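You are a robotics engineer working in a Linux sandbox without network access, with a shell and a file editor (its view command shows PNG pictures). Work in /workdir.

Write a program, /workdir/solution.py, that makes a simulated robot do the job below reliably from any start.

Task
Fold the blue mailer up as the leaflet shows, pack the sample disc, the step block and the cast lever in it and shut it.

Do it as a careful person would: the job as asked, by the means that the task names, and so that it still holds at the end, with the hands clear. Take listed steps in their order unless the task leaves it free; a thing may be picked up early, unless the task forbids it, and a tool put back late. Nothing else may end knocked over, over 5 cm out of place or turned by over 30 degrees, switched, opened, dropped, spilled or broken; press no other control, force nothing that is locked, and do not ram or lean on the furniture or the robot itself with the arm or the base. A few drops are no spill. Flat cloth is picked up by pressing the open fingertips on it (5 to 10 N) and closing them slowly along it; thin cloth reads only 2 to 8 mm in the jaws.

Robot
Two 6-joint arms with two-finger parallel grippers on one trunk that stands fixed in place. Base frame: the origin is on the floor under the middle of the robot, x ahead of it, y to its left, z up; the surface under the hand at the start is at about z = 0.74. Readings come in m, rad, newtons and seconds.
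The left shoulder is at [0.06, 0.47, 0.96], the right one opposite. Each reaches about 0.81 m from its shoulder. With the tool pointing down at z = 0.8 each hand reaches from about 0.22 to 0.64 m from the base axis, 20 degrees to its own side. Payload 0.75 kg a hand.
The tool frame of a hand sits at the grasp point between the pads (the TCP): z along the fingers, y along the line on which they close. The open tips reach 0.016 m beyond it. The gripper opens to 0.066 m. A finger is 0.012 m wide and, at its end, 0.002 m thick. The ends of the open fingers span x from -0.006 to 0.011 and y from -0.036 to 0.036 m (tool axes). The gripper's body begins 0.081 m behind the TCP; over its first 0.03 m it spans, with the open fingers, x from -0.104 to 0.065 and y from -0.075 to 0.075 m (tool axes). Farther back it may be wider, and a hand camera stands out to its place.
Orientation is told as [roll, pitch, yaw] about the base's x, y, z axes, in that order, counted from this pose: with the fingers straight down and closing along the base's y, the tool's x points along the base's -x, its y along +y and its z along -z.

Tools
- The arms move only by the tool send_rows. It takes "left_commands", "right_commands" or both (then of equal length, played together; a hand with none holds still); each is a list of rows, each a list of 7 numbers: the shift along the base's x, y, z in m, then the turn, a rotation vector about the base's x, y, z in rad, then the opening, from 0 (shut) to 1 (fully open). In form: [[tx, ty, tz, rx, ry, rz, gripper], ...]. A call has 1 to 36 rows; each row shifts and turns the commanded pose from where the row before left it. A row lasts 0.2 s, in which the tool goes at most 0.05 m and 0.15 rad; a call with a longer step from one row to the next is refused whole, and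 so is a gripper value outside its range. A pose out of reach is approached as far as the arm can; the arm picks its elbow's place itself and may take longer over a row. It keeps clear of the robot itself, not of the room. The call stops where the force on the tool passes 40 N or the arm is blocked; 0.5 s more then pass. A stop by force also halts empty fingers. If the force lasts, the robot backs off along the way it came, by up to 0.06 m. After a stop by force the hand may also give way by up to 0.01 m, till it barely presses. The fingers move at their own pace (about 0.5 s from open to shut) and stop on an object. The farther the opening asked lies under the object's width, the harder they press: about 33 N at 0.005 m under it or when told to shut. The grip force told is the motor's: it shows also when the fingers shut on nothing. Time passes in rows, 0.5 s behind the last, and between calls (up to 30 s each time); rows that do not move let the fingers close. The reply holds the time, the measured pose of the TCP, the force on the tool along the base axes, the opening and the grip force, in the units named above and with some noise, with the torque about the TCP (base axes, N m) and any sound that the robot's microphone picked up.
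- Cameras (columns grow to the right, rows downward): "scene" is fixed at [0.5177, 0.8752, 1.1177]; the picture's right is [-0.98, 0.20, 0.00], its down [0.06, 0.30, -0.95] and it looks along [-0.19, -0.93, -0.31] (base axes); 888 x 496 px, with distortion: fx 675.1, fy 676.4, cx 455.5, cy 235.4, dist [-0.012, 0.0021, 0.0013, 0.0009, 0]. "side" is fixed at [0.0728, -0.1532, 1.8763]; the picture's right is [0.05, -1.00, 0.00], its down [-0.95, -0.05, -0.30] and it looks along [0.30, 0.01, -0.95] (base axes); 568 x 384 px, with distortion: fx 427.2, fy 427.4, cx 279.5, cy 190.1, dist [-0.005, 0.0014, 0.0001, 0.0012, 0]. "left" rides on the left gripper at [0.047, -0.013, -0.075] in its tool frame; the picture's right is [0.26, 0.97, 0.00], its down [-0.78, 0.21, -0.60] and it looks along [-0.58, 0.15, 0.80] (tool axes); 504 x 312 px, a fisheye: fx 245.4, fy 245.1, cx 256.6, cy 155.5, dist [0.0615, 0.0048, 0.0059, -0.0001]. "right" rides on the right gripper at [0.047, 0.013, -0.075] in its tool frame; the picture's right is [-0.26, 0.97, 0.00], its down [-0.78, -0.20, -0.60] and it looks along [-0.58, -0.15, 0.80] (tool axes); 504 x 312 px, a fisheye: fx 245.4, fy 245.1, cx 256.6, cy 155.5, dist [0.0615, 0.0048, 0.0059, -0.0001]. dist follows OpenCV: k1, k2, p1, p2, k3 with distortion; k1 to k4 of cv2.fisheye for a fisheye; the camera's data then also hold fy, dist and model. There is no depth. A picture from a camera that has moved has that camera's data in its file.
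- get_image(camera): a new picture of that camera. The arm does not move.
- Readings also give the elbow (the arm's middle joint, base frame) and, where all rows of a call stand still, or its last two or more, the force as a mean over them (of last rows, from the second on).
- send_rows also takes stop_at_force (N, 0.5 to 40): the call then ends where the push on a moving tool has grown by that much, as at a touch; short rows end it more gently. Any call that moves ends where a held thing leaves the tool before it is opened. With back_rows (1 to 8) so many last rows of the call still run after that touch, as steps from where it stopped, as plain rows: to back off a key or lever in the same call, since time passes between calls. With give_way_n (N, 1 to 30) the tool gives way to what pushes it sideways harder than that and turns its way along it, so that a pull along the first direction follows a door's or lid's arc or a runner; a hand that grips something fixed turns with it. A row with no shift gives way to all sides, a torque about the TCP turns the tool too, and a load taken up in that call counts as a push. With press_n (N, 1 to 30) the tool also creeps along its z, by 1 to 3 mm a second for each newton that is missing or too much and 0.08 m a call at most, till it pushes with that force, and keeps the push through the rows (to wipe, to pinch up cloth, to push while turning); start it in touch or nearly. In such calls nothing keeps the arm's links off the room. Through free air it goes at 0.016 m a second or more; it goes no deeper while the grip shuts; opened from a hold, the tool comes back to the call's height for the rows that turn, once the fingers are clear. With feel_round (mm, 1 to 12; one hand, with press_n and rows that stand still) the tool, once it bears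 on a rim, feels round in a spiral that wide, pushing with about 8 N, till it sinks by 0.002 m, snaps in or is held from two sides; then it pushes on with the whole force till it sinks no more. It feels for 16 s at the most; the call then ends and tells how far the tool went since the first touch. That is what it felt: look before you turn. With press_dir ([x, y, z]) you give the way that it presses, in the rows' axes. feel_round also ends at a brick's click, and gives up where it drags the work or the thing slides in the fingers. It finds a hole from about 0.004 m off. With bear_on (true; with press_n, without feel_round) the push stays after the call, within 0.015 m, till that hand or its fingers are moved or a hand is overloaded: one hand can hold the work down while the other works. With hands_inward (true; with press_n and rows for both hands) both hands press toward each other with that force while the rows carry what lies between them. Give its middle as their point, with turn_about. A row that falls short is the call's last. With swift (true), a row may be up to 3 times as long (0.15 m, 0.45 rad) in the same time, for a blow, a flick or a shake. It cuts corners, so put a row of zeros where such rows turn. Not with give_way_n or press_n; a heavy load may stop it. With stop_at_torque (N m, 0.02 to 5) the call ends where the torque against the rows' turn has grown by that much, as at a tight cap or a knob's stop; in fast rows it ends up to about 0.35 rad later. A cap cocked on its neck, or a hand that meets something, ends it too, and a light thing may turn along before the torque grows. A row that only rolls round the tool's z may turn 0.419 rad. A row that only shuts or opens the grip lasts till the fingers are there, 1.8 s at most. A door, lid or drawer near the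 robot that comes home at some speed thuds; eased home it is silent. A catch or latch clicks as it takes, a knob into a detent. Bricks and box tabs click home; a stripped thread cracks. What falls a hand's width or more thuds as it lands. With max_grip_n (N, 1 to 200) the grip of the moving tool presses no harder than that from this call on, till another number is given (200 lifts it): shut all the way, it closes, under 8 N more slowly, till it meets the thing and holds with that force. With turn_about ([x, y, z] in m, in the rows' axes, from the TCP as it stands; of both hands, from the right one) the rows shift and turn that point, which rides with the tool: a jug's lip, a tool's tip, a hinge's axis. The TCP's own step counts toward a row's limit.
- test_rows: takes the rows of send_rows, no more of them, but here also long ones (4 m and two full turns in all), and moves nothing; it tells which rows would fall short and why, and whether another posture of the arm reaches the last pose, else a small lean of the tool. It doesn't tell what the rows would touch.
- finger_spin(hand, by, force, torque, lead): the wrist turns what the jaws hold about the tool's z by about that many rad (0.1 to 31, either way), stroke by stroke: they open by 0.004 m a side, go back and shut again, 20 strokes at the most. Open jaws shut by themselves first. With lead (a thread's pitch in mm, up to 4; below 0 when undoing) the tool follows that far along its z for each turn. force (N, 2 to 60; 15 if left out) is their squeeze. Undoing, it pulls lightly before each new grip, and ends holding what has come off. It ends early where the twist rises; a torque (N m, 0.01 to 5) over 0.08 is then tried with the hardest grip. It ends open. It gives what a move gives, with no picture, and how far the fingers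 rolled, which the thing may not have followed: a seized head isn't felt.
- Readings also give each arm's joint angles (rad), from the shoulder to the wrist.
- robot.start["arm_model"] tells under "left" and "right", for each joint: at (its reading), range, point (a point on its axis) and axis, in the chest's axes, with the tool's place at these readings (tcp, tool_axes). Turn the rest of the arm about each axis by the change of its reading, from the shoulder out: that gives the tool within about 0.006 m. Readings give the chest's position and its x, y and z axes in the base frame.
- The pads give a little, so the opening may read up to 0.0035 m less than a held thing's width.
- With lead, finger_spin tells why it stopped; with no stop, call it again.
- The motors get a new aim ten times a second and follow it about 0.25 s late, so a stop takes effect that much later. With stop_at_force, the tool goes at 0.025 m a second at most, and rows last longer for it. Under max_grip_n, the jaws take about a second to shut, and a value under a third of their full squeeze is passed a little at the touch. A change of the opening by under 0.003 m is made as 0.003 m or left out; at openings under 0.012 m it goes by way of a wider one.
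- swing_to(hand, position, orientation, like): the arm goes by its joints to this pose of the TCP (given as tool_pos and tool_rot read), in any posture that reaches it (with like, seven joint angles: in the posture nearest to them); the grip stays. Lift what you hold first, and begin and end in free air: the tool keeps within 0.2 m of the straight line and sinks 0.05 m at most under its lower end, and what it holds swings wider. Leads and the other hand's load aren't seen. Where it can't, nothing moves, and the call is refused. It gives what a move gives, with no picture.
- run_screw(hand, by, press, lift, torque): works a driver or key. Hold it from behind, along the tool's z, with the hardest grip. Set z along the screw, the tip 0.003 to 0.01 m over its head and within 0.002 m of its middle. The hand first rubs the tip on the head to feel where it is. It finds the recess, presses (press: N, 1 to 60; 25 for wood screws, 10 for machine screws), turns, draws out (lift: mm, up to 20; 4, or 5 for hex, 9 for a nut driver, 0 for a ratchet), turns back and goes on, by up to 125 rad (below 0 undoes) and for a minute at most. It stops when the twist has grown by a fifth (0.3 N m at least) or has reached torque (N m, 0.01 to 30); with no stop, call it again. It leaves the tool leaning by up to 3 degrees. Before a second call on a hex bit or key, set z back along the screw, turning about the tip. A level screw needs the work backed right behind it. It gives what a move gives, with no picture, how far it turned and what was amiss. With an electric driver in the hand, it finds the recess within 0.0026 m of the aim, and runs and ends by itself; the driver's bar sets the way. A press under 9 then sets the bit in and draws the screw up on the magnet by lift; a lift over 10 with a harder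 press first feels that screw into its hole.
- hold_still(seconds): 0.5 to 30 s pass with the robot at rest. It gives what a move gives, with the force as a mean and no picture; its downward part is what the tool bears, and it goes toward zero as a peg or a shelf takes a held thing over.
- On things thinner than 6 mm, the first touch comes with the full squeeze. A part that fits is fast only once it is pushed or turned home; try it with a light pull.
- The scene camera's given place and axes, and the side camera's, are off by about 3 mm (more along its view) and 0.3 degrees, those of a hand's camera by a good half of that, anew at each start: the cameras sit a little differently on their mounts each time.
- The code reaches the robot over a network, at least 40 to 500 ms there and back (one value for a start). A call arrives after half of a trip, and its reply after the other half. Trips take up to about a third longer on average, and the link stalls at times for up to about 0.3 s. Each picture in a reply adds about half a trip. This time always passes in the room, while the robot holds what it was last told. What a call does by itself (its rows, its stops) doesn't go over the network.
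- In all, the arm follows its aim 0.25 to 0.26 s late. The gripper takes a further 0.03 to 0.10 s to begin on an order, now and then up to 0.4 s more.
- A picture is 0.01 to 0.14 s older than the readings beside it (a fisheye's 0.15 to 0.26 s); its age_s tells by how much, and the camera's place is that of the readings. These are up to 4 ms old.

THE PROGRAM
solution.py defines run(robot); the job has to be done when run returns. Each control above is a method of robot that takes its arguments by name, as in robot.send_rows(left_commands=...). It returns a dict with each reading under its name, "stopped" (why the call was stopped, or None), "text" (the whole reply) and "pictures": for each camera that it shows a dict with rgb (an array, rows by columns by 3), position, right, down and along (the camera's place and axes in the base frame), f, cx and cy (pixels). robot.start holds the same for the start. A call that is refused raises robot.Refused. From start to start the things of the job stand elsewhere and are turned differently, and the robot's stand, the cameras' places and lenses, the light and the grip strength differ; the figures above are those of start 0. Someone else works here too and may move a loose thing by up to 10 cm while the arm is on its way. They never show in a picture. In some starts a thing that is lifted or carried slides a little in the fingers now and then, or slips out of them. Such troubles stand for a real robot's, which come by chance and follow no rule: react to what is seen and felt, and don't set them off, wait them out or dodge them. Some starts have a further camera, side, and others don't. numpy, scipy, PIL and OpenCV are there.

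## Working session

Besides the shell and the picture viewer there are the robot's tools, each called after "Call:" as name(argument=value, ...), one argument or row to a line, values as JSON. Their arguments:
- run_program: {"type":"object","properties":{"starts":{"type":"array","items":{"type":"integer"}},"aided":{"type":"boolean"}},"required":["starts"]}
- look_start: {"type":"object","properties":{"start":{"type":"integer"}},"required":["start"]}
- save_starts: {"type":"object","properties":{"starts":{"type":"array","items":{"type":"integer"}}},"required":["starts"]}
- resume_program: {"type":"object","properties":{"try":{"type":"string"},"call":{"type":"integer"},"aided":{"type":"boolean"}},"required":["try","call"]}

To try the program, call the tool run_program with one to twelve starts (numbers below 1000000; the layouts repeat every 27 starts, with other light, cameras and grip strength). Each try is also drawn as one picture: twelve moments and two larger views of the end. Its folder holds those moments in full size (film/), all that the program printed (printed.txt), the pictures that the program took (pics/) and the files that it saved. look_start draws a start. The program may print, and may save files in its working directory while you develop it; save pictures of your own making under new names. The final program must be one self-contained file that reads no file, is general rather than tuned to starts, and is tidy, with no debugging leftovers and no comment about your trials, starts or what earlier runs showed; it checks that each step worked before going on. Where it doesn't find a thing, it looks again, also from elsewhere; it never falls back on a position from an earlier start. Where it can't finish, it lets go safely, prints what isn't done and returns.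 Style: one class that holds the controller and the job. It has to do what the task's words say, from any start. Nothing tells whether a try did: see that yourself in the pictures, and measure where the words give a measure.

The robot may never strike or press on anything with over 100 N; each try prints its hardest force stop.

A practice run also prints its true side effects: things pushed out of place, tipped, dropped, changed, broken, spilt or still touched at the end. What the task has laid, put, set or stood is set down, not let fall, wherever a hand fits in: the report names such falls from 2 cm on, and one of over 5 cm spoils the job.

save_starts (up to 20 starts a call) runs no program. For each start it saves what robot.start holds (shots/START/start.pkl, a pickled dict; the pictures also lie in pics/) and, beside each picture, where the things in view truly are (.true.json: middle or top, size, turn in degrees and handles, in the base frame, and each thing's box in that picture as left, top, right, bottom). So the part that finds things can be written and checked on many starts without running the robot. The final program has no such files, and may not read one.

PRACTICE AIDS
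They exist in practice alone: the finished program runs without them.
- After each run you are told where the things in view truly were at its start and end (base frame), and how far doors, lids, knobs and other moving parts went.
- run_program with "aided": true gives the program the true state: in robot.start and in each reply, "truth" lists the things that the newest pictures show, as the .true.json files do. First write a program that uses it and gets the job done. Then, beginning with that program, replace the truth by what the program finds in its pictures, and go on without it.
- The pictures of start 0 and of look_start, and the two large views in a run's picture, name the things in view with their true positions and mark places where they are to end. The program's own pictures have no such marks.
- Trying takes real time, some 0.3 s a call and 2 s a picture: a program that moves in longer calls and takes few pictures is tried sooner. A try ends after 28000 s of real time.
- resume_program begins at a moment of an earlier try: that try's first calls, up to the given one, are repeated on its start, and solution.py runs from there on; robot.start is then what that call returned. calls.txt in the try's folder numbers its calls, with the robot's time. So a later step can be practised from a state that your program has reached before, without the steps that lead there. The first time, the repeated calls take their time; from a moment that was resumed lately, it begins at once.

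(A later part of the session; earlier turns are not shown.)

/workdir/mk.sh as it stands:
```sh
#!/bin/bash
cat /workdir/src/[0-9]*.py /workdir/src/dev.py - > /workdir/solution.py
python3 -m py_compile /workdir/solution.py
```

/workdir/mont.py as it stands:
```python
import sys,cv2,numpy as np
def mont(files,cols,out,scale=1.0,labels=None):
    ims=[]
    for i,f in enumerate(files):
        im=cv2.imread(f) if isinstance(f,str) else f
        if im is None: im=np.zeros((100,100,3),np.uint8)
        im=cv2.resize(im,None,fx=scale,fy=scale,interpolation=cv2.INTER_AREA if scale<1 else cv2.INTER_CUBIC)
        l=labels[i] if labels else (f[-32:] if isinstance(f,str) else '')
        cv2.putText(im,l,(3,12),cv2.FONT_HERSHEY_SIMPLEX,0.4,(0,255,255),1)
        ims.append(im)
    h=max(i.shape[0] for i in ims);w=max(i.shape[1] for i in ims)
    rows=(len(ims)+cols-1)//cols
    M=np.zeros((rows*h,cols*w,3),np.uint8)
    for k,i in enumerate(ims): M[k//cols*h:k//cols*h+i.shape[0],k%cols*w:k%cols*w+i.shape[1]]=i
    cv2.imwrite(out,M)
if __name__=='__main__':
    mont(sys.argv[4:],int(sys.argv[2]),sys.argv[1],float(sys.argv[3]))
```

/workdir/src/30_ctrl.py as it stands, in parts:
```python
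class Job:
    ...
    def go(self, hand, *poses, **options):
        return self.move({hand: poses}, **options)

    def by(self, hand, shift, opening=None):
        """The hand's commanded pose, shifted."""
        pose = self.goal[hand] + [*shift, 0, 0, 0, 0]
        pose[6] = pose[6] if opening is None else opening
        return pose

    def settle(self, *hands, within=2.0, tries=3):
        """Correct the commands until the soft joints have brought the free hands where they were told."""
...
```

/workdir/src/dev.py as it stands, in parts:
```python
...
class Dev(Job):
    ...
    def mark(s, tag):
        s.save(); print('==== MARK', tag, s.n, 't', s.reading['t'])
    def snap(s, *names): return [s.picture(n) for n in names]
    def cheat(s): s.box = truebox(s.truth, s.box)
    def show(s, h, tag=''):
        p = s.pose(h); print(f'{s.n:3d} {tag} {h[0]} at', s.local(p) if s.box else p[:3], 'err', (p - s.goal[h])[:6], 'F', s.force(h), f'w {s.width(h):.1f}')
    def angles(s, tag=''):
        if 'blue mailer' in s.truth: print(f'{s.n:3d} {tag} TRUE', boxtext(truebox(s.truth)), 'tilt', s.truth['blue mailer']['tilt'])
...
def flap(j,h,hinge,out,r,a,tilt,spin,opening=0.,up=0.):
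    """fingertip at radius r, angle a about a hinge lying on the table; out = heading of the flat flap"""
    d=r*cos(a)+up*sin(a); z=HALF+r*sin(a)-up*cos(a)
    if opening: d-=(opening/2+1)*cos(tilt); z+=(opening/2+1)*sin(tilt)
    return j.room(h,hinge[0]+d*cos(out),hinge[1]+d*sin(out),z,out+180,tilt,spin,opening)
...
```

```bash
cd /workdir; cat src/30_ctrl.py src/40_steps.py src/dev.py
```

```text
class Job:
    """The controller and the job."""

    def __init__(self, robot):
        self.robot = robot
        self.reading = {k: v for k, v in robot.start.items() if k != "pictures"}
        self.fixed_cameras = [name for name in ("scene", "side") if name in robot.start["pictures"]]
        self.offsets = {hand: np.zeros(6) for hand in HANDS}
        self.mounts = {name: np.zeros(6) for name in (*HANDS, *self.fixed_cameras)}
        self.sent, self.goal, self.lead = {}, {}, {hand: np.zeros(6) for hand in HANDS}
        for hand in HANDS:
            self.restart(hand, self.reading[hand + "_width"] * 1000)
        self.box = None
        self.parts = {}

    # ---------------------------------------------------------------------------- readings

    def call(self, name, **arguments):
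        reply = getattr(self.robot, name)(**arguments)
        self.reading.update({k: v for k, v in reply.items() if k != "pictures"})
        return reply

    def read(self, hand):
        R = Rotation.from_euler("xyz", self.reading[hand + "_tool_rot"]).as_matrix() @ TOOL_DOWN
        return np.array(self.reading[hand + "_tool_pos"]) * 1000 + R @ TIP, R

    def width(self, hand):
        return self.reading[hand + "_width"] * 1000

    def force(self, hand):
        return np.array(self.reading[hand + "_contact_force"])

    def pose(self, hand):
        return pose_of(hand, *true_frame(hand, *self.read(hand), self.offsets[hand]), self.width(hand))

    def restart(self, hand, opening):
        """Take the measured pose for the commanded one."""
        self.sent[hand] = self.read(hand)
        self.goal[hand] = np.r_[self.pose(hand)[:6], opening]
        self.lead[hand] = np.zeros(6)

    def room(self, hand, x, y, z, toward=0.0, tilt=0.0, spin=0.0, opening=0.0):
        """A hand pose given in the box frame; the fingers lean by tilt and point to the heading toward."""
        yaw = self.box["yaw"]
        place = turn(UP * yaw) @ [x, y, z] + [self.box["x"], self.box["y"], TABLE]
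        return np.array([*place, tilt * cos(toward + yaw), tilt * sin(toward + yaw),
                         wrap(spin + yaw, -40 * SIDE[hand]), opening])

    def local(self, point):
        return turn(UP * -self.box["yaw"]) @ (np.asarray(point)[:3] - [self.box["x"], self.box["y"], TABLE])

    # ------------------------------------------------------------------------------ motion

    def move(self, paths, speed=200.0, rest=0, **options):
        """Take each hand in paths through its poses; tell whether the robot got through without a stop."""
        tracks = {}
        for hand, poses in paths.items():
            tracks[hand], last = [], self.goal[hand]
            for pose in poses:
                swing = np.linalg.norm(pose[3:5] - last[3:5]) + abs(pose[5] - last[5])
                n = int(np.ceil(max(np.linalg.norm(pose[:3] - last[:3]) / (speed * 0.2), swing / 6.5, 0.5)))
                tracks[hand] += [last + (pose - last) * (i + 1) / n for i in range(n)]
                last = pose
        length = max(map(len, tracks.values())) + rest
        for first in range(0, length, 36):
            commands = {}
            for hand, track in tracks.items():
                track += track[-1:] * (length - len(track))
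                commands[hand + "_commands"] = [self.row(hand, pose) for pose in track[first:first + 36]]
            reply = self.call("send_rows", **commands, **options)
            for hand in tracks:
                if reply["stopped"] or f"{hand} hand out of reach" in reply["text"]:
                    self.restart(hand, self.goal[hand][6])
            if reply["stopped"]:
                return False
        return True

    def aim(self, hand, pose):
        return read_frame(hand, pose[:3], attitude(pose), self.offsets[hand])

    def row(self, hand, pose):
        """The row that takes the hand to pose; each joint is led by its dead band, the way it turns."""
        (p0, R0), (p1, R1) = self.aim(hand, self.goal[hand]), self.aim(hand, pose)
        J = np.array([[*np.radians(np.cross(axis, p1 - point)), *axis] for axis, point in joint_axes(hand, p1, R1)]).T
        travel = np.linalg.lstsq(J, np.r_[p1 - p0, turn_of(R1 @ R0.T)], rcond=None)[0]
        self.lead[hand] = np.clip(self.lead[hand] + 4 * travel, -DEAD_BAND, DEAD_BAND)
        (p0, R0), (p1, R1) = self.sent[hand], true_frame(hand, p1, R1, self.lead[hand])
        shift, swing = p1 - R1 @ TIP - p0 + R0 @ TIP, turn_of(R1 @ R0.T)
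        shift *= min(1.0, 49.5 / (np.linalg.norm(shift) + 1e-9))
        swing *= min(1.0, 8.5 / (np.linalg.norm(swing) + 1e-9))
        R1 = turn(swing) @ R0
        self.sent[hand], self.goal[hand] = (p0 - R0 @ TIP + shift + R1 @ TIP, R1), np.array(pose, float)
        return [*map(float, shift / 1000), *map(float, np.radians(swing)), float(np.clip(pose[6] / JAWS, 0, 1))]

    def go(self, hand, *poses, **options):
        return self.move({hand: poses}, **options)

    def by(self, hand, shift, opening=None):
        """The hand's commanded pose, shifted."""
        pose = self.goal[hand] + [*shift, 0, 0, 0, 0]
        pose[6] = pose[6] if opening is None else opening
        return pose

    def settle(self, *hands, within=2.0, tries=3):
        """Correct the commands until the soft joints have brought the free hands where they were told."""
        for _ in range(tries):
            paths = {}
            for hand in hands:
                (p, R), (p0, R0) = self.read(hand), self.aim(hand, self.goal[hand])
                if np.linalg.norm(p - p0) > within or np.linalg.norm(turn_of(R @ R0.T)) > within:
                    paths[hand] = [self.goal[hand]]
                    self.goal[hand] = self.pose(hand)
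                    self.sent[hand] = (self.sent[hand][0] + 0.7 * (p - p0),
                                       turn(0.7 * turn_of(R @ R0.T)) @ self.sent[hand][1])
            if not paths:
                return
            self.move(paths)

    def press(self, forces, way=(0, 0, -1), limit=25.0):
        """Push along way until each hand in forces bears on something with about its force."""
        way, travelled = np.asarray(way, float), 0.0
        while travelled < limit:
            missing = {hand: force + self.force(hand) @ way for hand, force in forces.items()}
            steps = {hand: float(np.clip(lack / 2.2, 1.5, 4.0)) for hand, lack in missing.items() if lack > 1.5}
            if not steps:
                return True
            self.move({hand: [self.by(hand, way * step)] for hand, step in steps.items()})
            travelled += max(steps.values())
        return False

    # ------------------------------------------------------------------------------ vision

    def picture(self, name):
        """A new picture, with the camera's place as read."""
        cam = make_camera(self.call("get_image", camera=name)["pictures"][name])
        cam.name = name
        if name in HANDS:
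            cam.hand = self.read(name)
        return cam

    def placed(self, cam):
        """The camera where the calibration puts it, and how it answers to changes of the calibration."""
        cam = SimpleNamespace(**vars(cam), lever=np.zeros((6, 12 + 6 * len(self.mounts))))
        column, mount = 12 + 6 * list(self.mounts).index(cam.name), self.mounts[cam.name]
        axes = np.eye(3)
        if cam.name in HANDS:
            (p0, R0), (p1, axes) = cam.hand, true_frame(cam.name, *cam.hand, self.offsets[cam.name])
            cam.p, cam.R = p1 + axes @ R0.T @ (cam.p - p0), axes @ R0.T @ cam.R
            for i, (axis, point) in enumerate(joint_axes(cam.name, p1, axes)):
                cam.lever[:, 6 * HANDS.index(cam.name) + i] = [*np.radians(np.cross(axis, cam.p - point)), *axis]
        cam.lever[:, column:column + 6] = np.kron(np.eye(2), axes)
        cam.pivot = cam.p
        cam.slack = np.repeat([1.0, 0.25] if cam.name in HANDS else [0.3, 0.03], 3)
        return shifted(cam, cam.lever[:, column:column + 6] @ mount)

    def calibrate(self, pictures, reaches):
        """Fit the blank's place, the joints' errors and the cameras' mounts to pictures of the flat blank."""
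        spread = np.concatenate([[1.0, 1.0, 1.2, 2.5, 2.0, 2.0] * 2] +
                                [np.repeat([2.0, 0.25] if name in HANDS else [4.0, 0.35], 3) for name in self.mounts])
        fit = fit_mailer(self.box, {"x": 20, "y": 20, "yaw": 3}, [self.placed(cam) for cam in pictures], spread, reaches)
        return fit

    def adopt(self, fit):
        self.box = fit.box
        for i, name in enumerate(self.mounts):
            self.mounts[name] = self.mounts[name] + fit.shared[12 + 6 * i:18 + 6 * i]
        for i, hand in enumerate(HANDS):
            aim = self.aim(hand, self.goal[hand])
            self.offsets[hand] = self.offsets[hand] + fit.shared[6 * i:6 * i + 6]
            self.goal[hand] = pose_of(hand, *true_frame(hand, *aim, self.offsets[hand]), self.goal[hand][6])

    # ------------------------------------------------------------------------------- steps

    def home(self, hand):
        return np.array([330, 340 * SIDE[hand], 950, 0, 0, -30 * SIDE[hand], JAWS], float)

    def survey(self):
        """Find the blank, and calibrate the arms and cameras on it."""
        self.move({hand: [self.home(hand)] for hand in HANDS})
        pictures = [self.picture(name) for name in self.fixed_cameras]
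        self.box = search_blank(pictures)
        self.adopt(self.calibrate(pictures, (12, 8, 5, 3)))
        middle = self.room("left", 60, 0, 0)
        x, y = np.clip(middle[0], 330, 390), np.clip(middle[1], -60, 60)
        for hand, s in SIDE.items():
            for dx, dy, z, tilt, spin in ((0, 190, 70, 50, 0), (-30, 80, 100, 0, 0), (0, 170, 70, 30, -90),
                                          (0, 90, 110, 0, -90), (0, 190, 70, 35, -140), (20, 110, 110, 0, -150)):
                self.go(hand, np.array([x + dx, y + s * dy, TABLE + z, 0, -s * tilt, s * spin, JAWS]), rest=1)
                pictures.append(self.picture(hand))
            self.go(hand, self.home(hand))
        for reaches in ((30, 24, 16, 12, 8, 5), (8, 5, 3, 3)):
            fit = self.calibrate(pictures, reaches)
            self.adopt(fit)
        return fit


# ======================================================================== development only
import pickle, os, time
np.set_printoptions(precision=1, suppress=True, linewidth=200)
TRUE = {'front': 'front wall', 'back': 'back wall', 'lid': 'lid', 'tuck': 'tuck flap'}
for _h in HANDS:
    TRUE.update({f'{_h} {a}': f'{_h} {b}' for a, b in (('outer', 'outer wall'), ('top', 'wall top'), ('inner', 'inner wall'), ('back ear', 'back ear'), ('front ear', 'front ear'), ('wing', 'lid wing'))})
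def short(k): return k if ' ' not in k else ''.join(w[0] for w in k.split()).upper()
def truebox(T, old=None):
    m = T['blue mailer']; st = dict(old or dict.fromkeys(NAMES[1:], 0.)); st.update(x=m['centre'][0]*1000, y=m['centre'][1]*1000, yaw=wrap(m['yaw']+90.))
    for k, n in TRUE.items():
        if n in T: st[k] = T[n]['now']
    return st
def boxtext(b): return f"({b['x']:.0f},{b['y']:.0f},{b['yaw']:.1f}) " + ' '.join(f'{short(k)}={b[k]:.0f}' for k in NAMES[1:] if abs(b[k]) > 1.4)
class Dev(Job):
    def __init__(s, robot, resume=None):
        s.n = 0; s.truth = {}; s.log = {}; s.mem = {}
        if resume:
            st = pickle.load(open(f'/workdir/runs/{resume[0]}/state.pkl', 'rb'))
            s.__dict__.update(pickle.loads(st[resume[1]])); s.robot = robot; s.log = {k: v for k, v in st.items() if k <= s.n}
            old = {h: s.read(h)[0] for h in HANDS}; s.reading.update({k: v for k, v in robot.start.items() if k != 'pictures'}); s.note(robot.start)
            print('resumed; hands differ by', *[s.read(h)[0] - old[h] for h in HANDS])
        else:
            Job.__init__(s, robot); s.note(robot.start)
    def note(s, r):
        for t in r.get('truth', []): s.truth[t['name'].replace('blue mailer ', '')] = dict(t, n=s.n)
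        s.reading.pop('truth', None)
    def save(s):
        s.log[s.n] = pickle.dumps({k: v for k, v in s.__dict__.items() if k not in ('robot', 'log')}); pickle.dump(s.log, open('state.pkl', 'wb'))
    def call(s, name, **kw):
        r = Job.call(s, name, **kw); s.n += 1; s.note(r); s.save()
        if name != 'get_image':
            extra = [l for l in r['text'].split('\n') if not l.startswith(('t:', 'left_', 'right_', 'chest', 'left joints', 'right joints', 'stops so far', 'truth'))]
            if extra: print('   #', s.n, [e[:200] for e in extra])
        return r
    def picture(s, name):
        cam = Job.picture(s, name); cv2.imwrite(f'p{s.n:03d}_{name}.png', cam.rgb[..., ::-1])
        pickle.dump(({k: v for k, v in vars(cam).items() if k not in ('rgb', 'light', 'blue', 'dark')}, s.offsets, s.mounts, s.box, s.truth, s.reading), open(f'p{s.n:03d}_{name}.pkl', 'wb'))
        return cam
    def move(s, *a, **k):
        r = Job.move(s, *a, **k); s.save(); return r
    def mark(s, tag):
        s.save(); print('==== MARK', tag, s.n, 't', s.reading['t'])
    def snap(s, *names): return [s.picture(n) for n in names]
    def cheat(s): s.box = truebox(s.truth, s.box)
    def show(s, h, tag=''):
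        p = s.pose(h); print(f'{s.n:3d} {tag} {h[0]} at', s.local(p) if s.box else p[:3], 'err', (p - s.goal[h])[:6], 'F', s.force(h), f'w {s.width(h):.1f}')
    def angles(s, tag=''):
        if 'blue mailer' in s.truth: print(f'{s.n:3d} {tag} TRUE', boxtext(truebox(s.truth)), 'tilt', s.truth['blue mailer']['tilt'])
def qof(h,p,R):
    A=joint_axes(h,p,R); S,E,W=A[0][1],A[2][1],A[3][1]; n,f,m,z=A[1][0],A[3][0],A[4][0],A[5][0]; u=np.degrees(np.arccos((E-S)[2]/306))*np.sign((E-S)[:2]@(W-S)[:2])
    return np.array([heading(W-S),u,-np.degrees(np.arcsin(f[2]))-u,np.degrees(np.arctan2(np.cross(n,m)@f,n@m)),np.degrees(np.arccos(f@z)),np.degrees(np.arctan2(np.cross(m,R[:,1])@z,m@R[:,1]))])
def carry(j,h,name,to):
    for _ in range(3):
        j.snap('side'); c=np.array(j.truth[name]['centre'])*1000
        if np.hypot(*(c[:2]-to))<20: return
        carry1(j,h,name,to); j.go(h,j.home(h))
def carry1(j,h,name,to):
    t=j.truth[name]; c=np.array(t['centre'])*1000; sp=wrap(t['yaw'],-30*SIDE[h],180) if name!='sample disc' else -30*SIDE[h]
    j.go(h,np.array([c[0],c[1],820,0,0,sp,66]),np.array([c[0],c[1],770,0,0,sp,66])); j.settle(h); j.snap(h)
    j.go(h,j.by(h,[0,0,-26]),speed=80); j.go(h,j.by(h,[0,0,0],0),rest=3); j.show(h)
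    j.go(h,j.by(h,[0,0,12]),np.array([*to,756,0,0,sp,0]),speed=120); j.show(h); j.settle(h)
    j.go(h,j.by(h,[0,0,-11]),speed=50)
    j.go(h,j.by(h,[0,0,0],66),rest=2); j.go(h,j.by(h,[0,0,70])); print(j.truth[name])
def drag(j,x,y,yaw,pts,force=8,lean=10,speed=60):
    old=dict(j.box)
    def at(t,z):
        j.box={**old,'x':old['x']+(x-old['x'])*t,'y':old['y']+(y-old['y'])*t,'yaw':old['yaw']+(yaw-old['yaw'])*t}
        return {h:np.array([*j.room(h,*pts[h],0)[:2],z[h],lean*.5,-lean*SIDE[h],-60*SIDE[h],0]) for h in HANDS}
    j.move({h:[at(0,dict(left=840,right=840))[h],at(0,dict(left=750,right=750))[h]] for h in HANDS}); j.settle(*HANDS)
    j.press(dict.fromkeys(HANDS,force)); z={h:j.goal[h][2] for h in HANDS}
    for h in HANDS: j.show(h)
    j.move({h:[at(i/16,z)[h] for i in range(1,17)] for h in HANDS},speed=speed,press_n=force,press_dir=[0,0,-1]); print(boxtext(j.box)); j.angles()
    for h in HANDS: j.show(h)
    j.move({h:[j.by(h,[0,0,90])] for h in HANDS}); j.snap('side'); j.angles(); j.cheat()
    for h in HANDS: j.show(h)
def flap(j,h,hinge,out,r,a,tilt,spin,opening=0.,up=0.):
    """fingertip at radius r, angle a about a hinge lying on the table; out = heading of the flat flap"""
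    d=r*cos(a)+up*sin(a); z=HALF+r*sin(a)-up*cos(a)
    if opening: d-=(opening/2+1)*cos(tilt); z+=(opening/2+1)*sin(tilt)
    return j.room(h,hinge[0]+d*cos(out),hinge[1]+d*sin(out),z,out+180,tilt,spin,opening)
def hold(j,h,x,y,toward,tilt,spin,force=12,opening=0):
    p=j.room(h,x,y,12,toward,tilt,spin,opening); j.go(h,p+[0,0,90,0,0,0,0],p); j.settle(h); j.go(h,j.by(h,[0,0,-9]),speed=50); j.press({h:force}); j.show(h,'hold')
def pick(j,h,hinge,out,r,spin,top=45,force=6,start=True):
    at=lambda r,a,up=0:flap(j,h,hinge,out,r,a,55,spin,66,up)
    if start:
        p=at(r+9,0,-7); j.go(h,p+[0,0,60,0,0,0,0],p); j.settle(h); j.go(h,j.by(h,[0,0,-7]),speed=50); j.press({h:3}); j.show(h,'table'); j.snap(h); j.cheat()
    z=j.goal[h][2]; p=at(r-8,0); p[2]=z; j.go(h,p,speed=40); j.show(h,'butt'); j.angles()
    way=lambda a:[-float(cos(out+j.box['yaw'])*cos(a)),-float(sin(out+j.box['yaw'])*cos(a)),-float(sin(a))]
    j.go(h,j.goal[h],rest=3,press_n=force,press_dir=way(0)); j.show(h,'preload'); j.angles()
    for seg in ((3,6,9,12,16,20),(25,30,35,40,top)):
        j.go(h,*[at(r-8,a) for a in seg],speed=40,press_n=force,press_dir=way(np.mean(seg))); j.show(h,'lift'); j.angles()
    j.go(h,at(r+30,top-5),at(r+35,12)); j.show(h); j.settle(h); j.snap(h); j.angles('rest'); j.cheat()
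```

```bash
cd /workdir; cat dev/all.py dev/tools.py; ls start0/pics; cat solution.py | tail -40
```

```text
import glob,sys
exec(''.join(open(f).read() for f in sorted(glob.glob('/workdir/src/[0-9]*.py'))+['/workdir/src/dev.py','/workdir/dev/tools.py']))
sys.path.insert(0,'/workdir')
from mont import mont
import json
def loadp(f):
    """-> job-like object, raw camera"""
    d,off,mounts,box,truth,reading=pickle.load(open(f,'rb')); rgb=cv2.imread(f[:-4]+'.png')[...,::-1].copy()
    cam=make_camera(dict(rgb=rgb,right=[1,0,0],down=[0,1,0],along=[0,0,1],position=[0,0,0],f=1,cx=0,cy=0)); vars(cam).update(d)
    j=Dev.__new__(Dev); j.offsets,j.mounts,j.box,j.truth,j.reading=off,mounts,box,truth,reading; j.n=0
    return j,cam
def overlay(box,cam,scale=2):
    e=visible_edges(panel_frames(box),cam); im=cv2.resize(cam.rgb[...,::-1],None,fx=scale,fy=scale,interpolation=cv2.INTER_CUBIC)
    if e is not None:
        for q in e.pixels: cv2.circle(im,tuple(int(round((v+.5)*scale-.5)) for v in q),1,(0,0,255),-1)
    return im
def joints(h,pose):
    R=attitude(pose); A=joint_axes(h,pose[:3],R); S,E,W=A[0][1],A[2][1],A[3][1]; n,f,m,z=A[1][0],A[3][0],A[4][0],A[5][0]
    return dict(reach=np.linalg.norm(W-S),upper=np.degrees(np.arccos((E-S)[2]/306)),r1=np.degrees(np.arctan2(np.cross(n,m)@f,n@m)),pitch=np.degrees(np.arccos(f@z)),r2=np.degrees(np.arctan2(np.cross(m,R[:,1])@z,m@R[:,1])))
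def pieces(h,pose):
    def bx(x0,x1,y0,y1,z0,z1): return np.array([(x,y,z) for x in(x0,x1) for y in(y0,y1) for z in(z0,z1)],float)
    G={}; a=pose[6]/2
    for s in(1,-1):
        G['f%+d'%s]=np.array([(x,s*(a+y),z) for z,xs,ys in((16,(-1,10),(0,1.5)),(-30,(-20,22),(2,21)),(-50,(-26,27),(3,26)),(-76,(-20,20),(5,25))) for x in xs for y in ys],float)
    c=-13*SIDE[h]
    G.update(rail=bx(-30,20,-76,76,-101,-77),motor=bx(-40,14,-30,30,-135,-100),wrist=bx(-25,25,-35,35,-225,-135),d405=bx(-106,-40,-24,24,-132,-90),fish=bx(20,62,c-11,c+11,-100,-74))
    R=attitude(pose); G={k:(v-TIP)@R.T+pose[:3] for k,v in G.items()}
    A=joint_axes(h,pose[:3],R)
    for k,(p,q) in dict(fore=(A[2][1],A[3][1]),upper=(A[0][1],A[2][1])).items():
        u=unit(q-p); v=unit(np.cross(u,A[1][0])); G[k]=np.array([e+28*i*v+28*j*A[1][0] for e in(p,q) for i in(1,-1) for j in(1,-1)])
    return G
def solids(box):
    Rs,ts=panel_frames(box)
    return {n:np.concatenate([np.c_[p.corners,np.full(len(p.corners),z)] for z in(HALF,-HALF)])@R.T+t for (n,p),R,t in zip(PANELS.items(),Rs,ts)}
PLAT=np.array([(x,y,z) for x in(-300,180) for y in(-650,650) for z in(770,830)],float)
TAB=np.array([(x,y,z) for x in(100,900) for y in(-650,650) for z in(700,740)],float)
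from scipy.optimize import nnls
def gap(A,B):
    c=A.mean(0); M=(A[:,None]-B[None]).reshape(-1,3)
    if len(M)>400: 
        from scipy.spatial import ConvexHull
        M=M[ConvexHull(M).vertices]
    w,_=nnls(np.r_[M.T,np.full((1,len(M)),1e4)],[0,0,0,1e4],maxiter=2000); d=np.linalg.norm(w@M)
    if d>.05: return d
    from scipy.spatial import ConvexHull
    return ConvexHull(M).equations[:,3].max()
def check(box,poses,lim=12,skip=()):
    S=solids(box) if box else {}; S.update(plat=PLAT,table=TAB); G={h:pieces(h,p) for h,p in poses.items()}; out=[]
    def near(A,B): return (np.maximum(A.min(0)-B.max(0),B.min(0)-A.max(0))<lim).all()
    for h in G:
        j=joints(h,poses[h]); out.append(f"[{h[0]} R{j['reach']:.0f} u{j['upper']:.0f} r{j['r1']:.0f} p{j['pitch']:.0f} r{j['r2']:.0f}]")
        others=dict(S)
        if h=='left' and 'right' in G: others.update({'R.'+k:v for k,v in G['right'].items()})
        for k,A in G[h].items():
            for n,B in others.items():
                if n in skip or (k=='upper' and n=='plat') or not near(A,B): continue
                g=gap(A,B)
                if g<lim: out.append(f'{k}/{short(n)}:{g:.0f}')
    return ' '.join(out)
def draw(box,poses,az=200,el=30,centre=None,scale=1.,size=(420,520)):
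    from scipy.spatial import ConvexHull
    v=-np.array([cos(el)*cos(az),cos(el)*sin(az),sin(el)]); r=unit(np.cross(v,UP)); d=np.cross(v,r); c=np.array([box['x'],box['y'],820]) if centre is None else centre
    items=[(V,(200,130,60)) for V in solids(box).values()]+[(V,(90,90,90) if h=='left' else (70,110,70)) for h,p in poses.items() for V in pieces(h,p).values()]+[(PLAT,(50,50,50))]
    H,W=size; Z=np.full(size,1e9); im=np.full((H,W,3),(150,190,215),np.uint8); yy,xx=np.mgrid[:H,:W]
    for V,col in items:
        Q=np.c_[(V-c)@r*scale+W/2,(V-c)@d*scale+H/2,(V-c)@v]; hull=ConvexHull(Q)
        for s,e in zip(hull.simplices,hull.equations):
            if e[2]>-1e-3: continue
            m=np.zeros(size,np.uint8); cv2.fillConvexPoly(m,np.round(Q[s,:2]*16).astype(np.int32),1,shift=4); z=np.clip(-(e[0]*xx+e[1]*yy+e[3])/e[2],Q[s,2].min(),Q[s,2].max())
            k=(m>0)&(z<Z); Z[k]=z[k]; im[k]=np.clip(np.array(col)*(.55+.6*abs(e[:3]@unit([.4,.6,.7]))),0,255)
    return im
def job(x,y,yaw,**ang):
    j=Dev.__new__(Dev); j.box=dict.fromkeys(NAMES[1:],0.); j.box.update(x=x,y=y,yaw=yaw); m={short(k):k for k in NAMES}; j.box.update({m[k]:v for k,v in ang.items()}); return j
def qof(h,p,R):
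    A=joint_axes(h,p,R); S,E,W=A[0][1],A[2][1],A[3][1]; n,f,m,z=A[1][0],A[3][0],A[4][0],A[5][0]; u=np.degrees(np.arccos((E-S)[2]/306))*np.sign((E-S)[:2]@(W-S)[:2])
    return np.array([heading(W-S),u,-np.degrees(np.arcsin(f[2]))-u,np.degrees(np.arctan2(np.cross(n,m)@f,n@m)),np.degrees(np.arccos(f@z)),np.degrees(np.arctan2(np.cross(m,R[:,1])@z,m@R[:,1]))])
def states(run):
    st=pickle.load(open(f'/workdir/runs/{run}/state.pkl','rb')); out={}
    for n in st: j=Dev.__new__(Dev); j.__dict__.update(pickle.loads(st[n])); out[n]=j
    return out
000_left.json
000_left.png
000_right.json
000_right.png
000_scene.json
000_scene.png
000_side.json
000_side.png
def drag(j,x,y,yaw,pts,force=8,lean=10,speed=60):
    old=dict(j.box)
    def at(t,z):
        j.box={**old,'x':old['x']+(x-old['x'])*t,'y':old['y']+(y-old['y'])*t,'yaw':old['yaw']+(yaw-old['yaw'])*t}
        return {h:np.array([*j.room(h,*pts[h],0)[:2],z[h],lean*.5,-lean*SIDE[h],-60*SIDE[h],0]) for h in HANDS}
    j.move({h:[at(0,dict(left=840,right=840))[h],at(0,dict(left=750,right=750))[h]] for h in HANDS}); j.settle(*HANDS)
    j.press(dict.fromkeys(HANDS,force)); z={h:j.goal[h][2] for h in HANDS}
    for h in HANDS: j.show(h)
    j.move({h:[at(i/16,z)[h] for i in range(1,17)] for h in HANDS},speed=speed,press_n=force,press_dir=[0,0,-1]); print(boxtext(j.box)); j.angles()
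    for h in HANDS: j.show(h)
    j.move({h:[j.by(h,[0,0,90])] for h in HANDS}); j.snap('side'); j.angles(); j.cheat()
    for h in HANDS: j.show(h)
def flap(j,h,hinge,out,r,a,tilt,spin,opening=0.,up=0.):
    """fingertip at radius r, angle a about a hinge lying on the table; out = heading of the flat flap"""
    d=r*cos(a)+up*sin(a); z=HALF+r*sin(a)-up*cos(a)
    if opening: d-=(opening/2+1)*cos(tilt); z+=(opening/2+1)*sin(tilt)
    return j.room(h,hinge[0]+d*cos(out),hinge[1]+d*sin(out),z,out+180,tilt,spin,opening)
def hold(j,h,x,y,toward,tilt,spin,force=12,opening=0):
    p=j.room(h,x,y,12,toward,tilt,spin,opening); j.go(h,p+[0,0,90,0,0,0,0],p); j.settle(h); j.go(h,j.by(h,[0,0,-9]),speed=50); j.press({h:force}); j.show(h,'hold')
def pick(j,h,hinge,out,r,spin,top=45,force=6,start=True):
    at=lambda r,a,up=0:flap(j,h,hinge,out,r,a,55,spin,66,up)
    if start:
        p=at(r+9,0,-7); j.go(h,p+[0,0,60,0,0,0,0],p); j.settle(h); j.go(h,j.by(h,[0,0,-7]),speed=50); j.press({h:3}); j.show(h,'table'); j.snap(h); j.cheat()
    z=j.goal[h][2]; p=at(r-8,0); p[2]=z; j.go(h,p,speed=40); j.show(h,'butt'); j.angles()
    way=lambda a:[-float(cos(out+j.box['yaw'])*cos(a)),-float(sin(out+j.box['yaw'])*cos(a)),-float(sin(a))]
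    j.go(h,j.goal[h],rest=3,press_n=force,press_dir=way(0)); j.show(h,'preload'); j.angles()
    for seg in ((3,6,9,12,16,20),(25,30,35,40,top)):
        j.go(h,*[at(r-8,a) for a in seg],speed=40,press_n=force,press_dir=way(np.mean(seg))); j.show(h,'lift'); j.angles()
    j.go(h,at(r+30,top-5),at(r+35,12)); j.show(h); j.settle(h); j.snap(h); j.angles('rest'); j.cheat()
def run(robot):
    j=Dev(robot,('018_start20',125)); j.snap('side'); j.cheat()
    h='right'; H=(-61.5,30)
    pick(j,h,H,180,69.2,-90,start=False); j.mark('picked')
    if j.box['front']<10: return
    at=lambda r,a:flap(j,h,H,180,r,a,50,-90,0,3)
    j.go(h,at(95,5),at(52,10)); j.show(h); j.angles()
    for top in (90,135,155,165,172,180):
        j.go(h,*[at(52,a) for a in np.arange(20 if top==90 else 80,top,12)],at(52,top),speed=100); j.angles('max')
        j.go(h,*[at(52,a) for a in np.arange(top,75,-15)],at(54,60 if top>100 else 30),speed=100); j.snap('side'); j.angles('rest')
    j.mark('front')
```

View /workdir/start0/pics/000_scene.png

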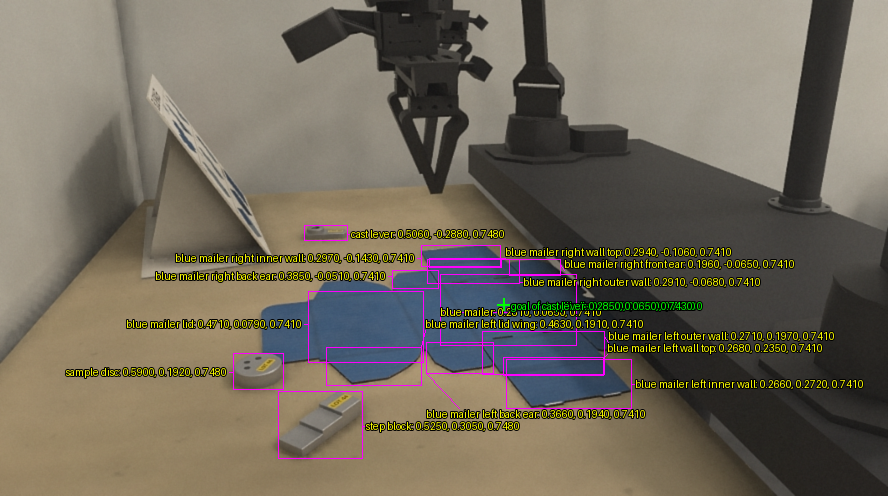

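View /workdir/start0/pics/000_side.png

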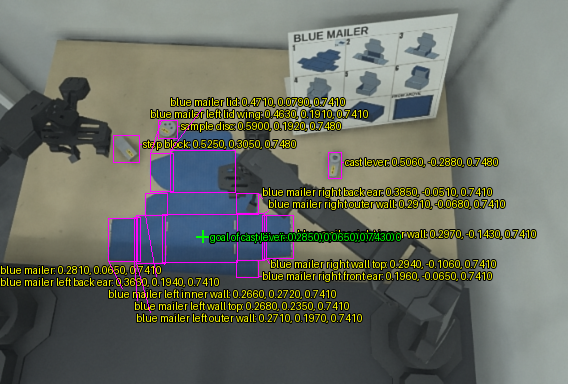

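```bash
cd /workdir; ls v runs/019_start20 runs/007_start20; cat runs/019_start20/printed.txt; cat runs/018_start20/printed.txt | tail -40; cat runs/007_start20/printed.txt | cut -c1-220 | head -60
```

```text
runs/007_start20:
calls.txt
film
film.png
p042_left.pkl
p042_left.png
p045_left.pkl
p045_left.png
p048_left.pkl
p048_left.png
p052_left.pkl
p052_left.png
p055_left.pkl
p055_left.png
p056_side.pkl
p056_side.png
pics
printed.txt
solution.py
state.pkl

runs/019_start20:
calls.txt
film
film.png
p126_side.pkl
p126_side.png
p135_right.pkl
p135_right.png
pics
printed.txt
solution.py
state.pkl

v:
a.png
b.png
resumed; hands differ by [-0.1  0.   0.1] [-0.3 -0.1  0.1]
127 butt r at [-109.7   24.5   29.9] err [ 4.9 -6.9  2.1  0.9  0.1 -1.5] F [ -6.9 -14.2  12.7] w 65.2
127  TRUE (380,39,85.0)  tilt 0
128 preload r at [-109.4   24.4   29.8] err [ 5.  -6.6  2.   1.   0.1 -1.1] F [-0.8 -5.3  6.6] w 65.2
128  TRUE (381,39,85.0)  tilt 0
129 lift r at [-93.   30.7  44. ] err [-0.2  6.5 -6.1  0.2 -0.4 -0.4] F [-0.4  0.3 -1.1] w 65.8
129  TRUE (381,39,85.0)  tilt 0
130 lift r at [-67.9  28.7  59.1] err [  2.8  17.2 -13.4   0.4  -0.4  -0.3] F [ 0.9 -0.2 -2.3] w 65.8
130  TRUE (381,39,85.0)  tilt 0
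131  r at [-125.3   29.9   43.2] err [ 1.7 18.6 -7.8  0.4  0.1 -0.3] F [ 1.2 -0.5  0.4] w 65.8
135 rest TRUE (381,39,85.0)  tilt 0
==== MARK picked 135 t 187.9
105  TRUE (379,43,85.0)  tilt 0
105  l at [106.4 112.7   3.5] err [0. 0. 0. 0. 0. 0.] F [ 3.4  7.4 11.6] w 0.0
105  r at [-102.6 -135.8    5.4] err [0. 0. 0. 0. 0. 0.] F [-4.9 -4.7  8.3] w 0.0
107  TRUE (378,43,85.0)  tilt 0
107  l at [ 95.9 145.5  86.9] err [-15.9  -5.2  -6.6  -1.6   0.4  -2.6] F [ 0.5  0.8 -3.1] w 0.0
107  r at [ -83.  -126.5   75. ] err [ -9.    2.  -20.4  -1.4  -1.4   0.3] F [ 1.2  1.1 -2.1] w 0.0
==== MARK dragged 110 t 157.7
119 hold l at [31.9 -3.6  2.2] err [ 3.3 -3.4 10.5  0.7 -1.4  0.1] F [-7.2  8.9 19.1] w 0.0
124 table r at [-120.4   28.4   29.9] err [ 1.5 -0.4  2.2  0.5  0.2 -0.4] F [-2.  -3.6  6. ] w 65.6
126 butt r at [-110.    24.8   29.9] err [ 4.6 -6.2  2.1  0.8 -0.  -1.4] F [ -6.1 -12.5  12.4] w 65.2
126  TRUE (380,39,85.0)  tilt 0
127 lift r at [-109.    25.3   34.3] err [ 4.2 -6.1 -5.8  0.6 -0.8 -0.8] F [ 3.2 -1.8 -5.1] w 66.0
127  TRUE (380,39,85.0) front=4 tilt 0
128 lift r at [-99.8  29.9  53.8] err [-0.1 -1.4 -1.8  0.3 -0.3 -0.2] F [-0.1 -1.2 -1.4] w 65.8
128  TRUE (381,39,85.0)  tilt 0
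129 lift r at [-83.   28.2  73. ] err [ 1.7 -1.2 -3.9  0.1 -0.3 -0.3] F [-0.7 -0.1 -2.8] w 65.8
129  TRUE (381,39,85.0)  tilt 0
131 rest TRUE (381,39,85.0)  tilt 0
==== MARK picked 131 t 183.9
132  r at [-113.    30.8    8.5] err [-0.7  0.3  1.   0.4 -0.1  0.1] F [-1.7 -2.1  1.1] w 0.0
132  TRUE (381,39,85.0)  tilt 0
133  r at [-64.9  29.6  52.8] err [ 0.4 -0.5 -0.6  0.3 -0.3 -0.1] F [-1.8 -1.7  0.4] w 0.0
133 max TRUE (381,39,85.0)  tilt 0
135 rest TRUE (381,39,85.0)  tilt 0
136  r at [-28.6  30.1  38.8] err [-0.3 -1.7 -1.5  0.4 -0.4  0. ] F [-2.2 -2.7  1.4] w 0.0
136 max TRUE (381,39,85.0)  tilt 0
138 rest TRUE (381,39,85.0)  tilt 0
139  r at [-17.1  28.5  24. ] err [ 1.3 -1.6 -2.1  0.4 -0.3 -0.2] F [-0.6 -2.2  1.3] w 0.0
139 max TRUE (381,39,85.0)  tilt 0
141 rest TRUE (381,39,85.0)  tilt 0
142  r at [-12.8  29.8  16.1] err [ 0.1 -0.8 -1.6  0.3 -0.3 -0.1] F [-1.1 -2.2  2.2] w 0.0
142 max TRUE (381,39,85.0)  tilt 0
144 rest TRUE (381,39,85.0)  tilt 0
145  r at [-12.6  28.9   9.1] err [ 0.9 -2.2 -2.5  0.4 -0.4 -0.1] F [-2.1 -1.3  1.2] w 0.0
145 max TRUE (381,39,85.0)  tilt 0
147 rest TRUE (381,39,85.0)  tilt 0
148  r at [-9.4 29.4  5.4] err [ 0.6  0.   1.   0.4 -0.  -0. ] F [-1.1 -1.9  4.2] w 0.0
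148 max TRUE (381,39,85.0)  tilt 0
150 rest TRUE (381,39,85.0)  tilt 0
==== MARK front 150 t 215.2
 39  l p [0.3526 0.2832 0.8086] err [ 3.5 18.2 -4.4] [0.7 1.3 3.6] F [-3.1 13.4  1.8] w 0.066
 39  [0.333, 0.049, 0.741] -95.0 0 LIW=14 LWT=12 ROW=1
 40  l p [0.3536 0.2717 0.8255] err [ 5.1 16.7 -1.5] [0.4 1.1 3.5] F [-1.6 12.2  6.8] w 0.066
 40  [0.333, 0.049, 0.741] -95.0 0 LIW=30 LWT=12 ROW=1
 41  l p [0.3517 0.2536 0.8396] err [ 4.1 10.6  2.6] [-0.4  0.6  2.6] F [-0.8  8.3  7.9] w 0.0652
 41  [0.333, 0.049, 0.741] -95.0 0 LIW=56 LWT=7 ROW=1
 43  l p [0.3524 0.2918 0.8386] err [ 1.3 -1.1  1.6] [-0.1  0.1  1.1] F [1.  0.2 0.4] w 0.066
 43  [0.333, 0.049, 0.741] -95.0 0 LIW=25 ROW=1
 44 rest [0.333, 0.049, 0.741] -95.0 0 LIW=25 ROW=1
 46  l p [0.3489 0.3009 0.7893] err [-2.9 -2.   4.3] [-0.4  0.3  0.5] F [-1.3  0.   1.5] w 0.066
 46  [0.333, 0.05, 0.741] -95.0 0 LIW=25 ROW=1
 47  l p [0.3456 0.2586 0.7894] err [-3.1  0.6  4.4] [-0.3  0.2  0.5] F [-1.2  0.3  1.3] w 0.066
 47  [0.333, 0.05, 0.741] -95.0 0 LIW=25 ROW=1
 49  l p [0.3426 0.2373 0.7941] err [-4.3  4.3 -2.9] [0.2 1.4 0.9] F [ 0.5  2.  -3.2] w 0.066
 49  [0.333, 0.05, 0.741] -95.0 0 LIW=29 LOW=6 LWT=3 ROW=1
 50  l p [0.344  0.2219 0.8112] err [-1.5  8.8 -5.8] [0.6 1.4 1.7] F [ 0.1  5.4 -2.7] w 0.066
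 50  [0.334, 0.05, 0.741] -95.0 0 LIW=32 LOW=23 LWT=5 ROW=1
 51  l p [0.3429 0.2013 0.8328] err [-1.2  8.2 -4.2] [0.3 1.7 1.9] F [-2.6  7.   2.4] w 0.066
 51  [0.334, 0.05, 0.741] -95.0 0 LIW=26 LOW=46 LWT=2 ROW=1
 53  l p [0.3521 0.2721 0.8024] err [ 2.4 -0.8  5.4] [-0.1 -0.4  1. ] F [-0.9 -0.9  0.9] w 0.066
 53  [0.334, 0.05, 0.741] -95.0 0 LIW=26 LOW=19 LWT=1 ROW=1
 54 rest [0.334, 0.05, 0.741] -95.0 0 LIW=26 LOW=19 LWT=1 ROW=1
```

```bash
cd /workdir; ls pics shots/20 shots/20/pics 2>/dev/null | head -40; ls runs/003_start0 runs/004_start20; cat mont.py; tail -30 runs/006_start20/solution.py; cat runs/006_start20/printed.txt | cut -c1-200
```

```text
pics:

shots/20:
pics
start.pkl

shots/20/pics:
000_left.json
000_left.png
000_left.true.json
000_right.json
000_right.png
000_right.true.json
000_scene.json
000_scene.png
000_scene.true.json
000_side.json
000_side.png
000_side.true.json
runs/003_start0:
calls.txt
film
film.png
pics
printed.txt
solution.py

runs/004_start20:
calls.txt
film
film.png
pics
printed.txt
solution.py
state.pkl
import sys,cv2,numpy as np
def mont(files,cols,out,scale=1.0,labels=None):
    ims=[]
    for i,f in enumerate(files):
        im=cv2.imread(f) if isinstance(f,str) else f
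        if im is None: im=np.zeros((100,100,3),np.uint8)
        im=cv2.resize(im,None,fx=scale,fy=scale,interpolation=cv2.INTER_AREA if scale<1 else cv2.INTER_CUBIC)
        l=labels[i] if labels else (f[-32:] if isinstance(f,str) else '')
        cv2.putText(im,l,(3,12),cv2.FONT_HERSHEY_SIMPLEX,0.4,(0,255,255),1)
        ims.append(im)
    h=max(i.shape[0] for i in ims);w=max(i.shape[1] for i in ims)
    rows=(len(ims)+cols-1)//cols
    M=np.zeros((rows*h,cols*w,3),np.uint8)
    for k,i in enumerate(ims): M[k//cols*h:k//cols*h+i.shape[0],k%cols*w:k%cols*w+i.shape[1]]=i
    cv2.imwrite(out,M)
if __name__=='__main__':
    mont(sys.argv[4:],int(sys.argv[2]),sys.argv[1],float(sys.argv[3]))
        return r
    def go(s,h,*wps,**kw): return s.move(**{h:list(wps)},**kw)
    def rel(s,h,d,**kw): return s.go(h,(s.cmd[h][0]+np.array(d),),**kw)
    def show(s,h,tag=''):
        p,R=s.pose(h); c,Rc=s.cmd[h]
        print(f'{s.n:3d} {tag} {h[0]} p',p,'err',((p-c)*1000).round(1),np.degrees(logR(R@Rc.T)).round(1),'F',s.F(h),'w',s.last[h+'_width'])
    def angles(s,tag=''):
        def short(k): return ''.join(w[0] for w in k.split()).upper() if k not in('lid',) else k
        m=s.truth['blue mailer']
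        print(f'{s.n:3d} {tag}',m['centre'],m['yaw'],m['tilt'],' '.join(f"{short(k)}={t['now']:.0f}" for k,t in sorted(s.truth.items()) if 'now' in t and t['n']==s.n and abs(t['now'])>.4))
    def box(s):
        m=s.truth['blue mailer']; c=np.array([*m['centre'][:2],0.74]); R=Rz(D(m['yaw']+90))
        return (lambda x,y,z: c+R@np.array([x,y,z])/1000), m['yaw']+90
    def snap(s,*cams):
        for c in cams:
            im=s.pic(c); cv2.imwrite(f'p{s.n:03d}_{c}.png',im.rgb[...,::-1])
            pickle.dump((im.d,s.last,s.truth),open(f'p{s.n:03d}_{c}.pkl','wb'))
def tcp(tip,R,y=0.): return np.asarray(tip,float)-R@np.array([0.002,y,0.016])
def lowy(R,g=1.): return (1 if R[2,1]<0 else -1)*(0.033*g+0.001)
def run(robot):
    b=Bot(robot,('005_start20',17))
    P,yaw=b.box()
    b.rel('left',[0,0,-.002]); b.show('left')
    b.snap('side','scene','left','right'); b.angles()
    for i in range(6):
        b.rel('left',P(0,-4,0)-P(0,0,0)); b.show('left'); b.angles()
    b.snap('scene','left')
    for i in range(8):
        b.rel('left',P(0,-1,4)-P(0,0,0)); b.show('left'); b.angles()
    b.snap('scene','left')
 18  l p [0.3381 0.2979 0.7767] err [-1.9 -0.3  5.7] [-0.4  0.2  0.7] F [-3.3  1.4  5.2] w 0.0656
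 22  [0.327, 0.055, 0.741] -93.0 0 
 23  l p [0.3389 0.2975 0.7768] err [-0.8  3.3  5.8] [-0.5  0.5  1.1] F [-3.2  5.5  7.2] w 0.0656
 23  [0.327, 0.055, 0.741] -93.0 0 
 24  l p [0.3398 0.2975 0.7767] err [0.3 7.3 5.7] [-0.5  1.   1.7] F [-5.3 10.1 10.8] w 0.0654
 24  [0.327, 0.055, 0.741] -93.0 0 
 25  l p [0.3404 0.2971 0.7767] err [ 1.1 10.9  5.7] [-0.4  1.4  2.3] F [-8.6 15.  15.4] w 0.065
 25  [0.327, 0.055, 0.741] -93.0 0 
 26  l p [0.3412 0.2969 0.7766] err [ 2.1 14.7  5.6] [-0.4  1.6  2.8] F [-10.1  20.7  18.8] w 0.0648
 26  [0.327, 0.055, 0.741] -93.0 0 
 27  l p [0.3418 0.2967 0.7766] err [ 2.9 18.5  5.6] [-0.4  1.9  3.4] F [-10.8  23.2  21.5] w 0.0648
 27  [0.328, 0.054, 0.741] -93.0 0 
 28  l p [0.3427 0.2962 0.7765] err [ 4.  22.   5.5] [-0.3  2.   3.9] F [-12.3  28.   25.5] w 0.0646
 28  [0.328, 0.054, 0.741] -93.0 0 
 31  l p [0.3438 0.295  0.7768] err [ 5.2 21.8  1.8] [0.  2.  4.2] F [-7.5 23.5 16.1] w 0.0656
 31  [0.329, 0.053, 0.741] -93.0 0 
 32  l p [0.345  0.2941 0.7773] err [ 6.4 21.9 -1.7] [0.5 1.7 4.3] F [-1.4 17.9  3.4] w 0.066
 32  [0.329, 0.052, 0.741] -94.0 0 
 33  l p [0.3455 0.2935 0.7778] err [ 7.  22.3 -5.2] [0.8 1.4 4.2] F [-0.2 17.4 -1.6] w 0.066
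 33  [0.33, 0.052, 0.741] -94.0 0 
 34  l p [0.3481 0.2928 0.7827] err [ 9.6 22.6 -4.3] [0.8 0.9 4.4] F [ 0.4 16.8 -2.5] w 0.066
 34  [0.331, 0.051, 0.741] -94.0 0 LIW=2 LWT=2
 35  l p [0.3492 0.2915 0.7864] err [10.8 22.3 -4.6] [0.7 0.7 4.5] F [ 0.2 16.2 -1.2] w 0.066
 35  [0.331, 0.051, 0.741] -94.0 0 LIW=4 LWT=3 ROW=0
 36  l p [0.3493 0.2907 0.7914] err [10.9 22.5 -3.6] [0.8 0.6 4.5] F [ 1.  16.5  0.4] w 0.066
 36  [0.332, 0.051, 0.741] -94.0 0 LIW=6 LWT=5 ROW=0
 37  l p [0.3495 0.2894 0.7963] err [11.2 22.2 -2.7] [0.8 0.5 4.5] F [ 0.  17.   1.7] w 0.066
 37  [0.332, 0.051, 0.741] -94.0 0 LIW=8 LWT=7 ROW=0
 38  l p [0.3495 0.2882 0.8001] err [11.2 22.  -2.9] [0.8 0.5 4.4] F [ 0.2 16.7  2.1] w 0.066
 38  [0.332, 0.05, 0.741] -94.0 0 LIW=10 LWT=8 ROW=0
```

View /workdir/runs/019_start20/p135_right.png

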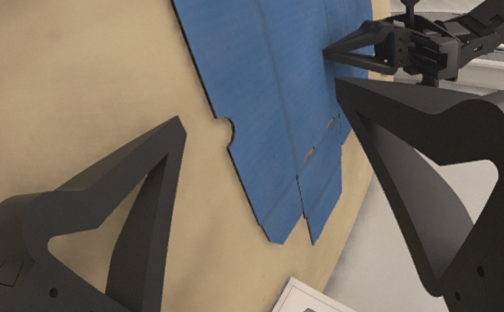

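```bash
cd /workdir; ./mk.sh <<'EOF'
def run(robot):
    j=Dev(robot,('018_start20',125)); j.snap('side'); j.cheat()
    h='right'; H=(-61.5,30)
    at=lambda r,a,up=0:flap(j,h,H,180,r,a,55,-90,66,up)
    z=j.goal[h][2]; p=at(69.2-10,0); p[2]=z; j.go(h,p,speed=40); j.show(h,'butt'); j.angles()
    for o in (60,54,48,42,36,30,24,18,12,6):
        j.go(h,j.by(h,[0,0,0],o),rest=1); j.show(h,'close'); j.angles()
    j.snap(h,'scene')
    at=lambda r,a,up=0:flap(j,h,H,180,r,a,55,-90,6,up)
    for a in (30,36,42,50):
        j.go(h,at(69.2-18,a),speed=40); j.show(h,'lift'); j.angles()
    j.go(h,at(100,45),at(105,12)); j.show(h); j.settle(h); j.snap(h); j.angles('rest'); j.cheat(); j.mark('picked')
    if j.box['front']<10: return
    at=lambda r,a:flap(j,h,H,180,r,a,50,-90,0,3)
    j.go(h,at(95,5),at(52,10)); j.show(h); j.angles()
    for top in (90,135,155,165,172,180):
        j.go(h,*[at(52,a) for a in np.arange(20 if top==90 else 80,top,12)],at(52,top),speed=100); j.show(h); j.angles('max')
        j.go(h,*[at(52,a) for a in np.arange(top,75,-15)],at(54,60 if top>100 else 30),speed=100); j.snap('side'); j.angles('rest')
    j.mark('front')
EOF
```

```text
(no output)
```

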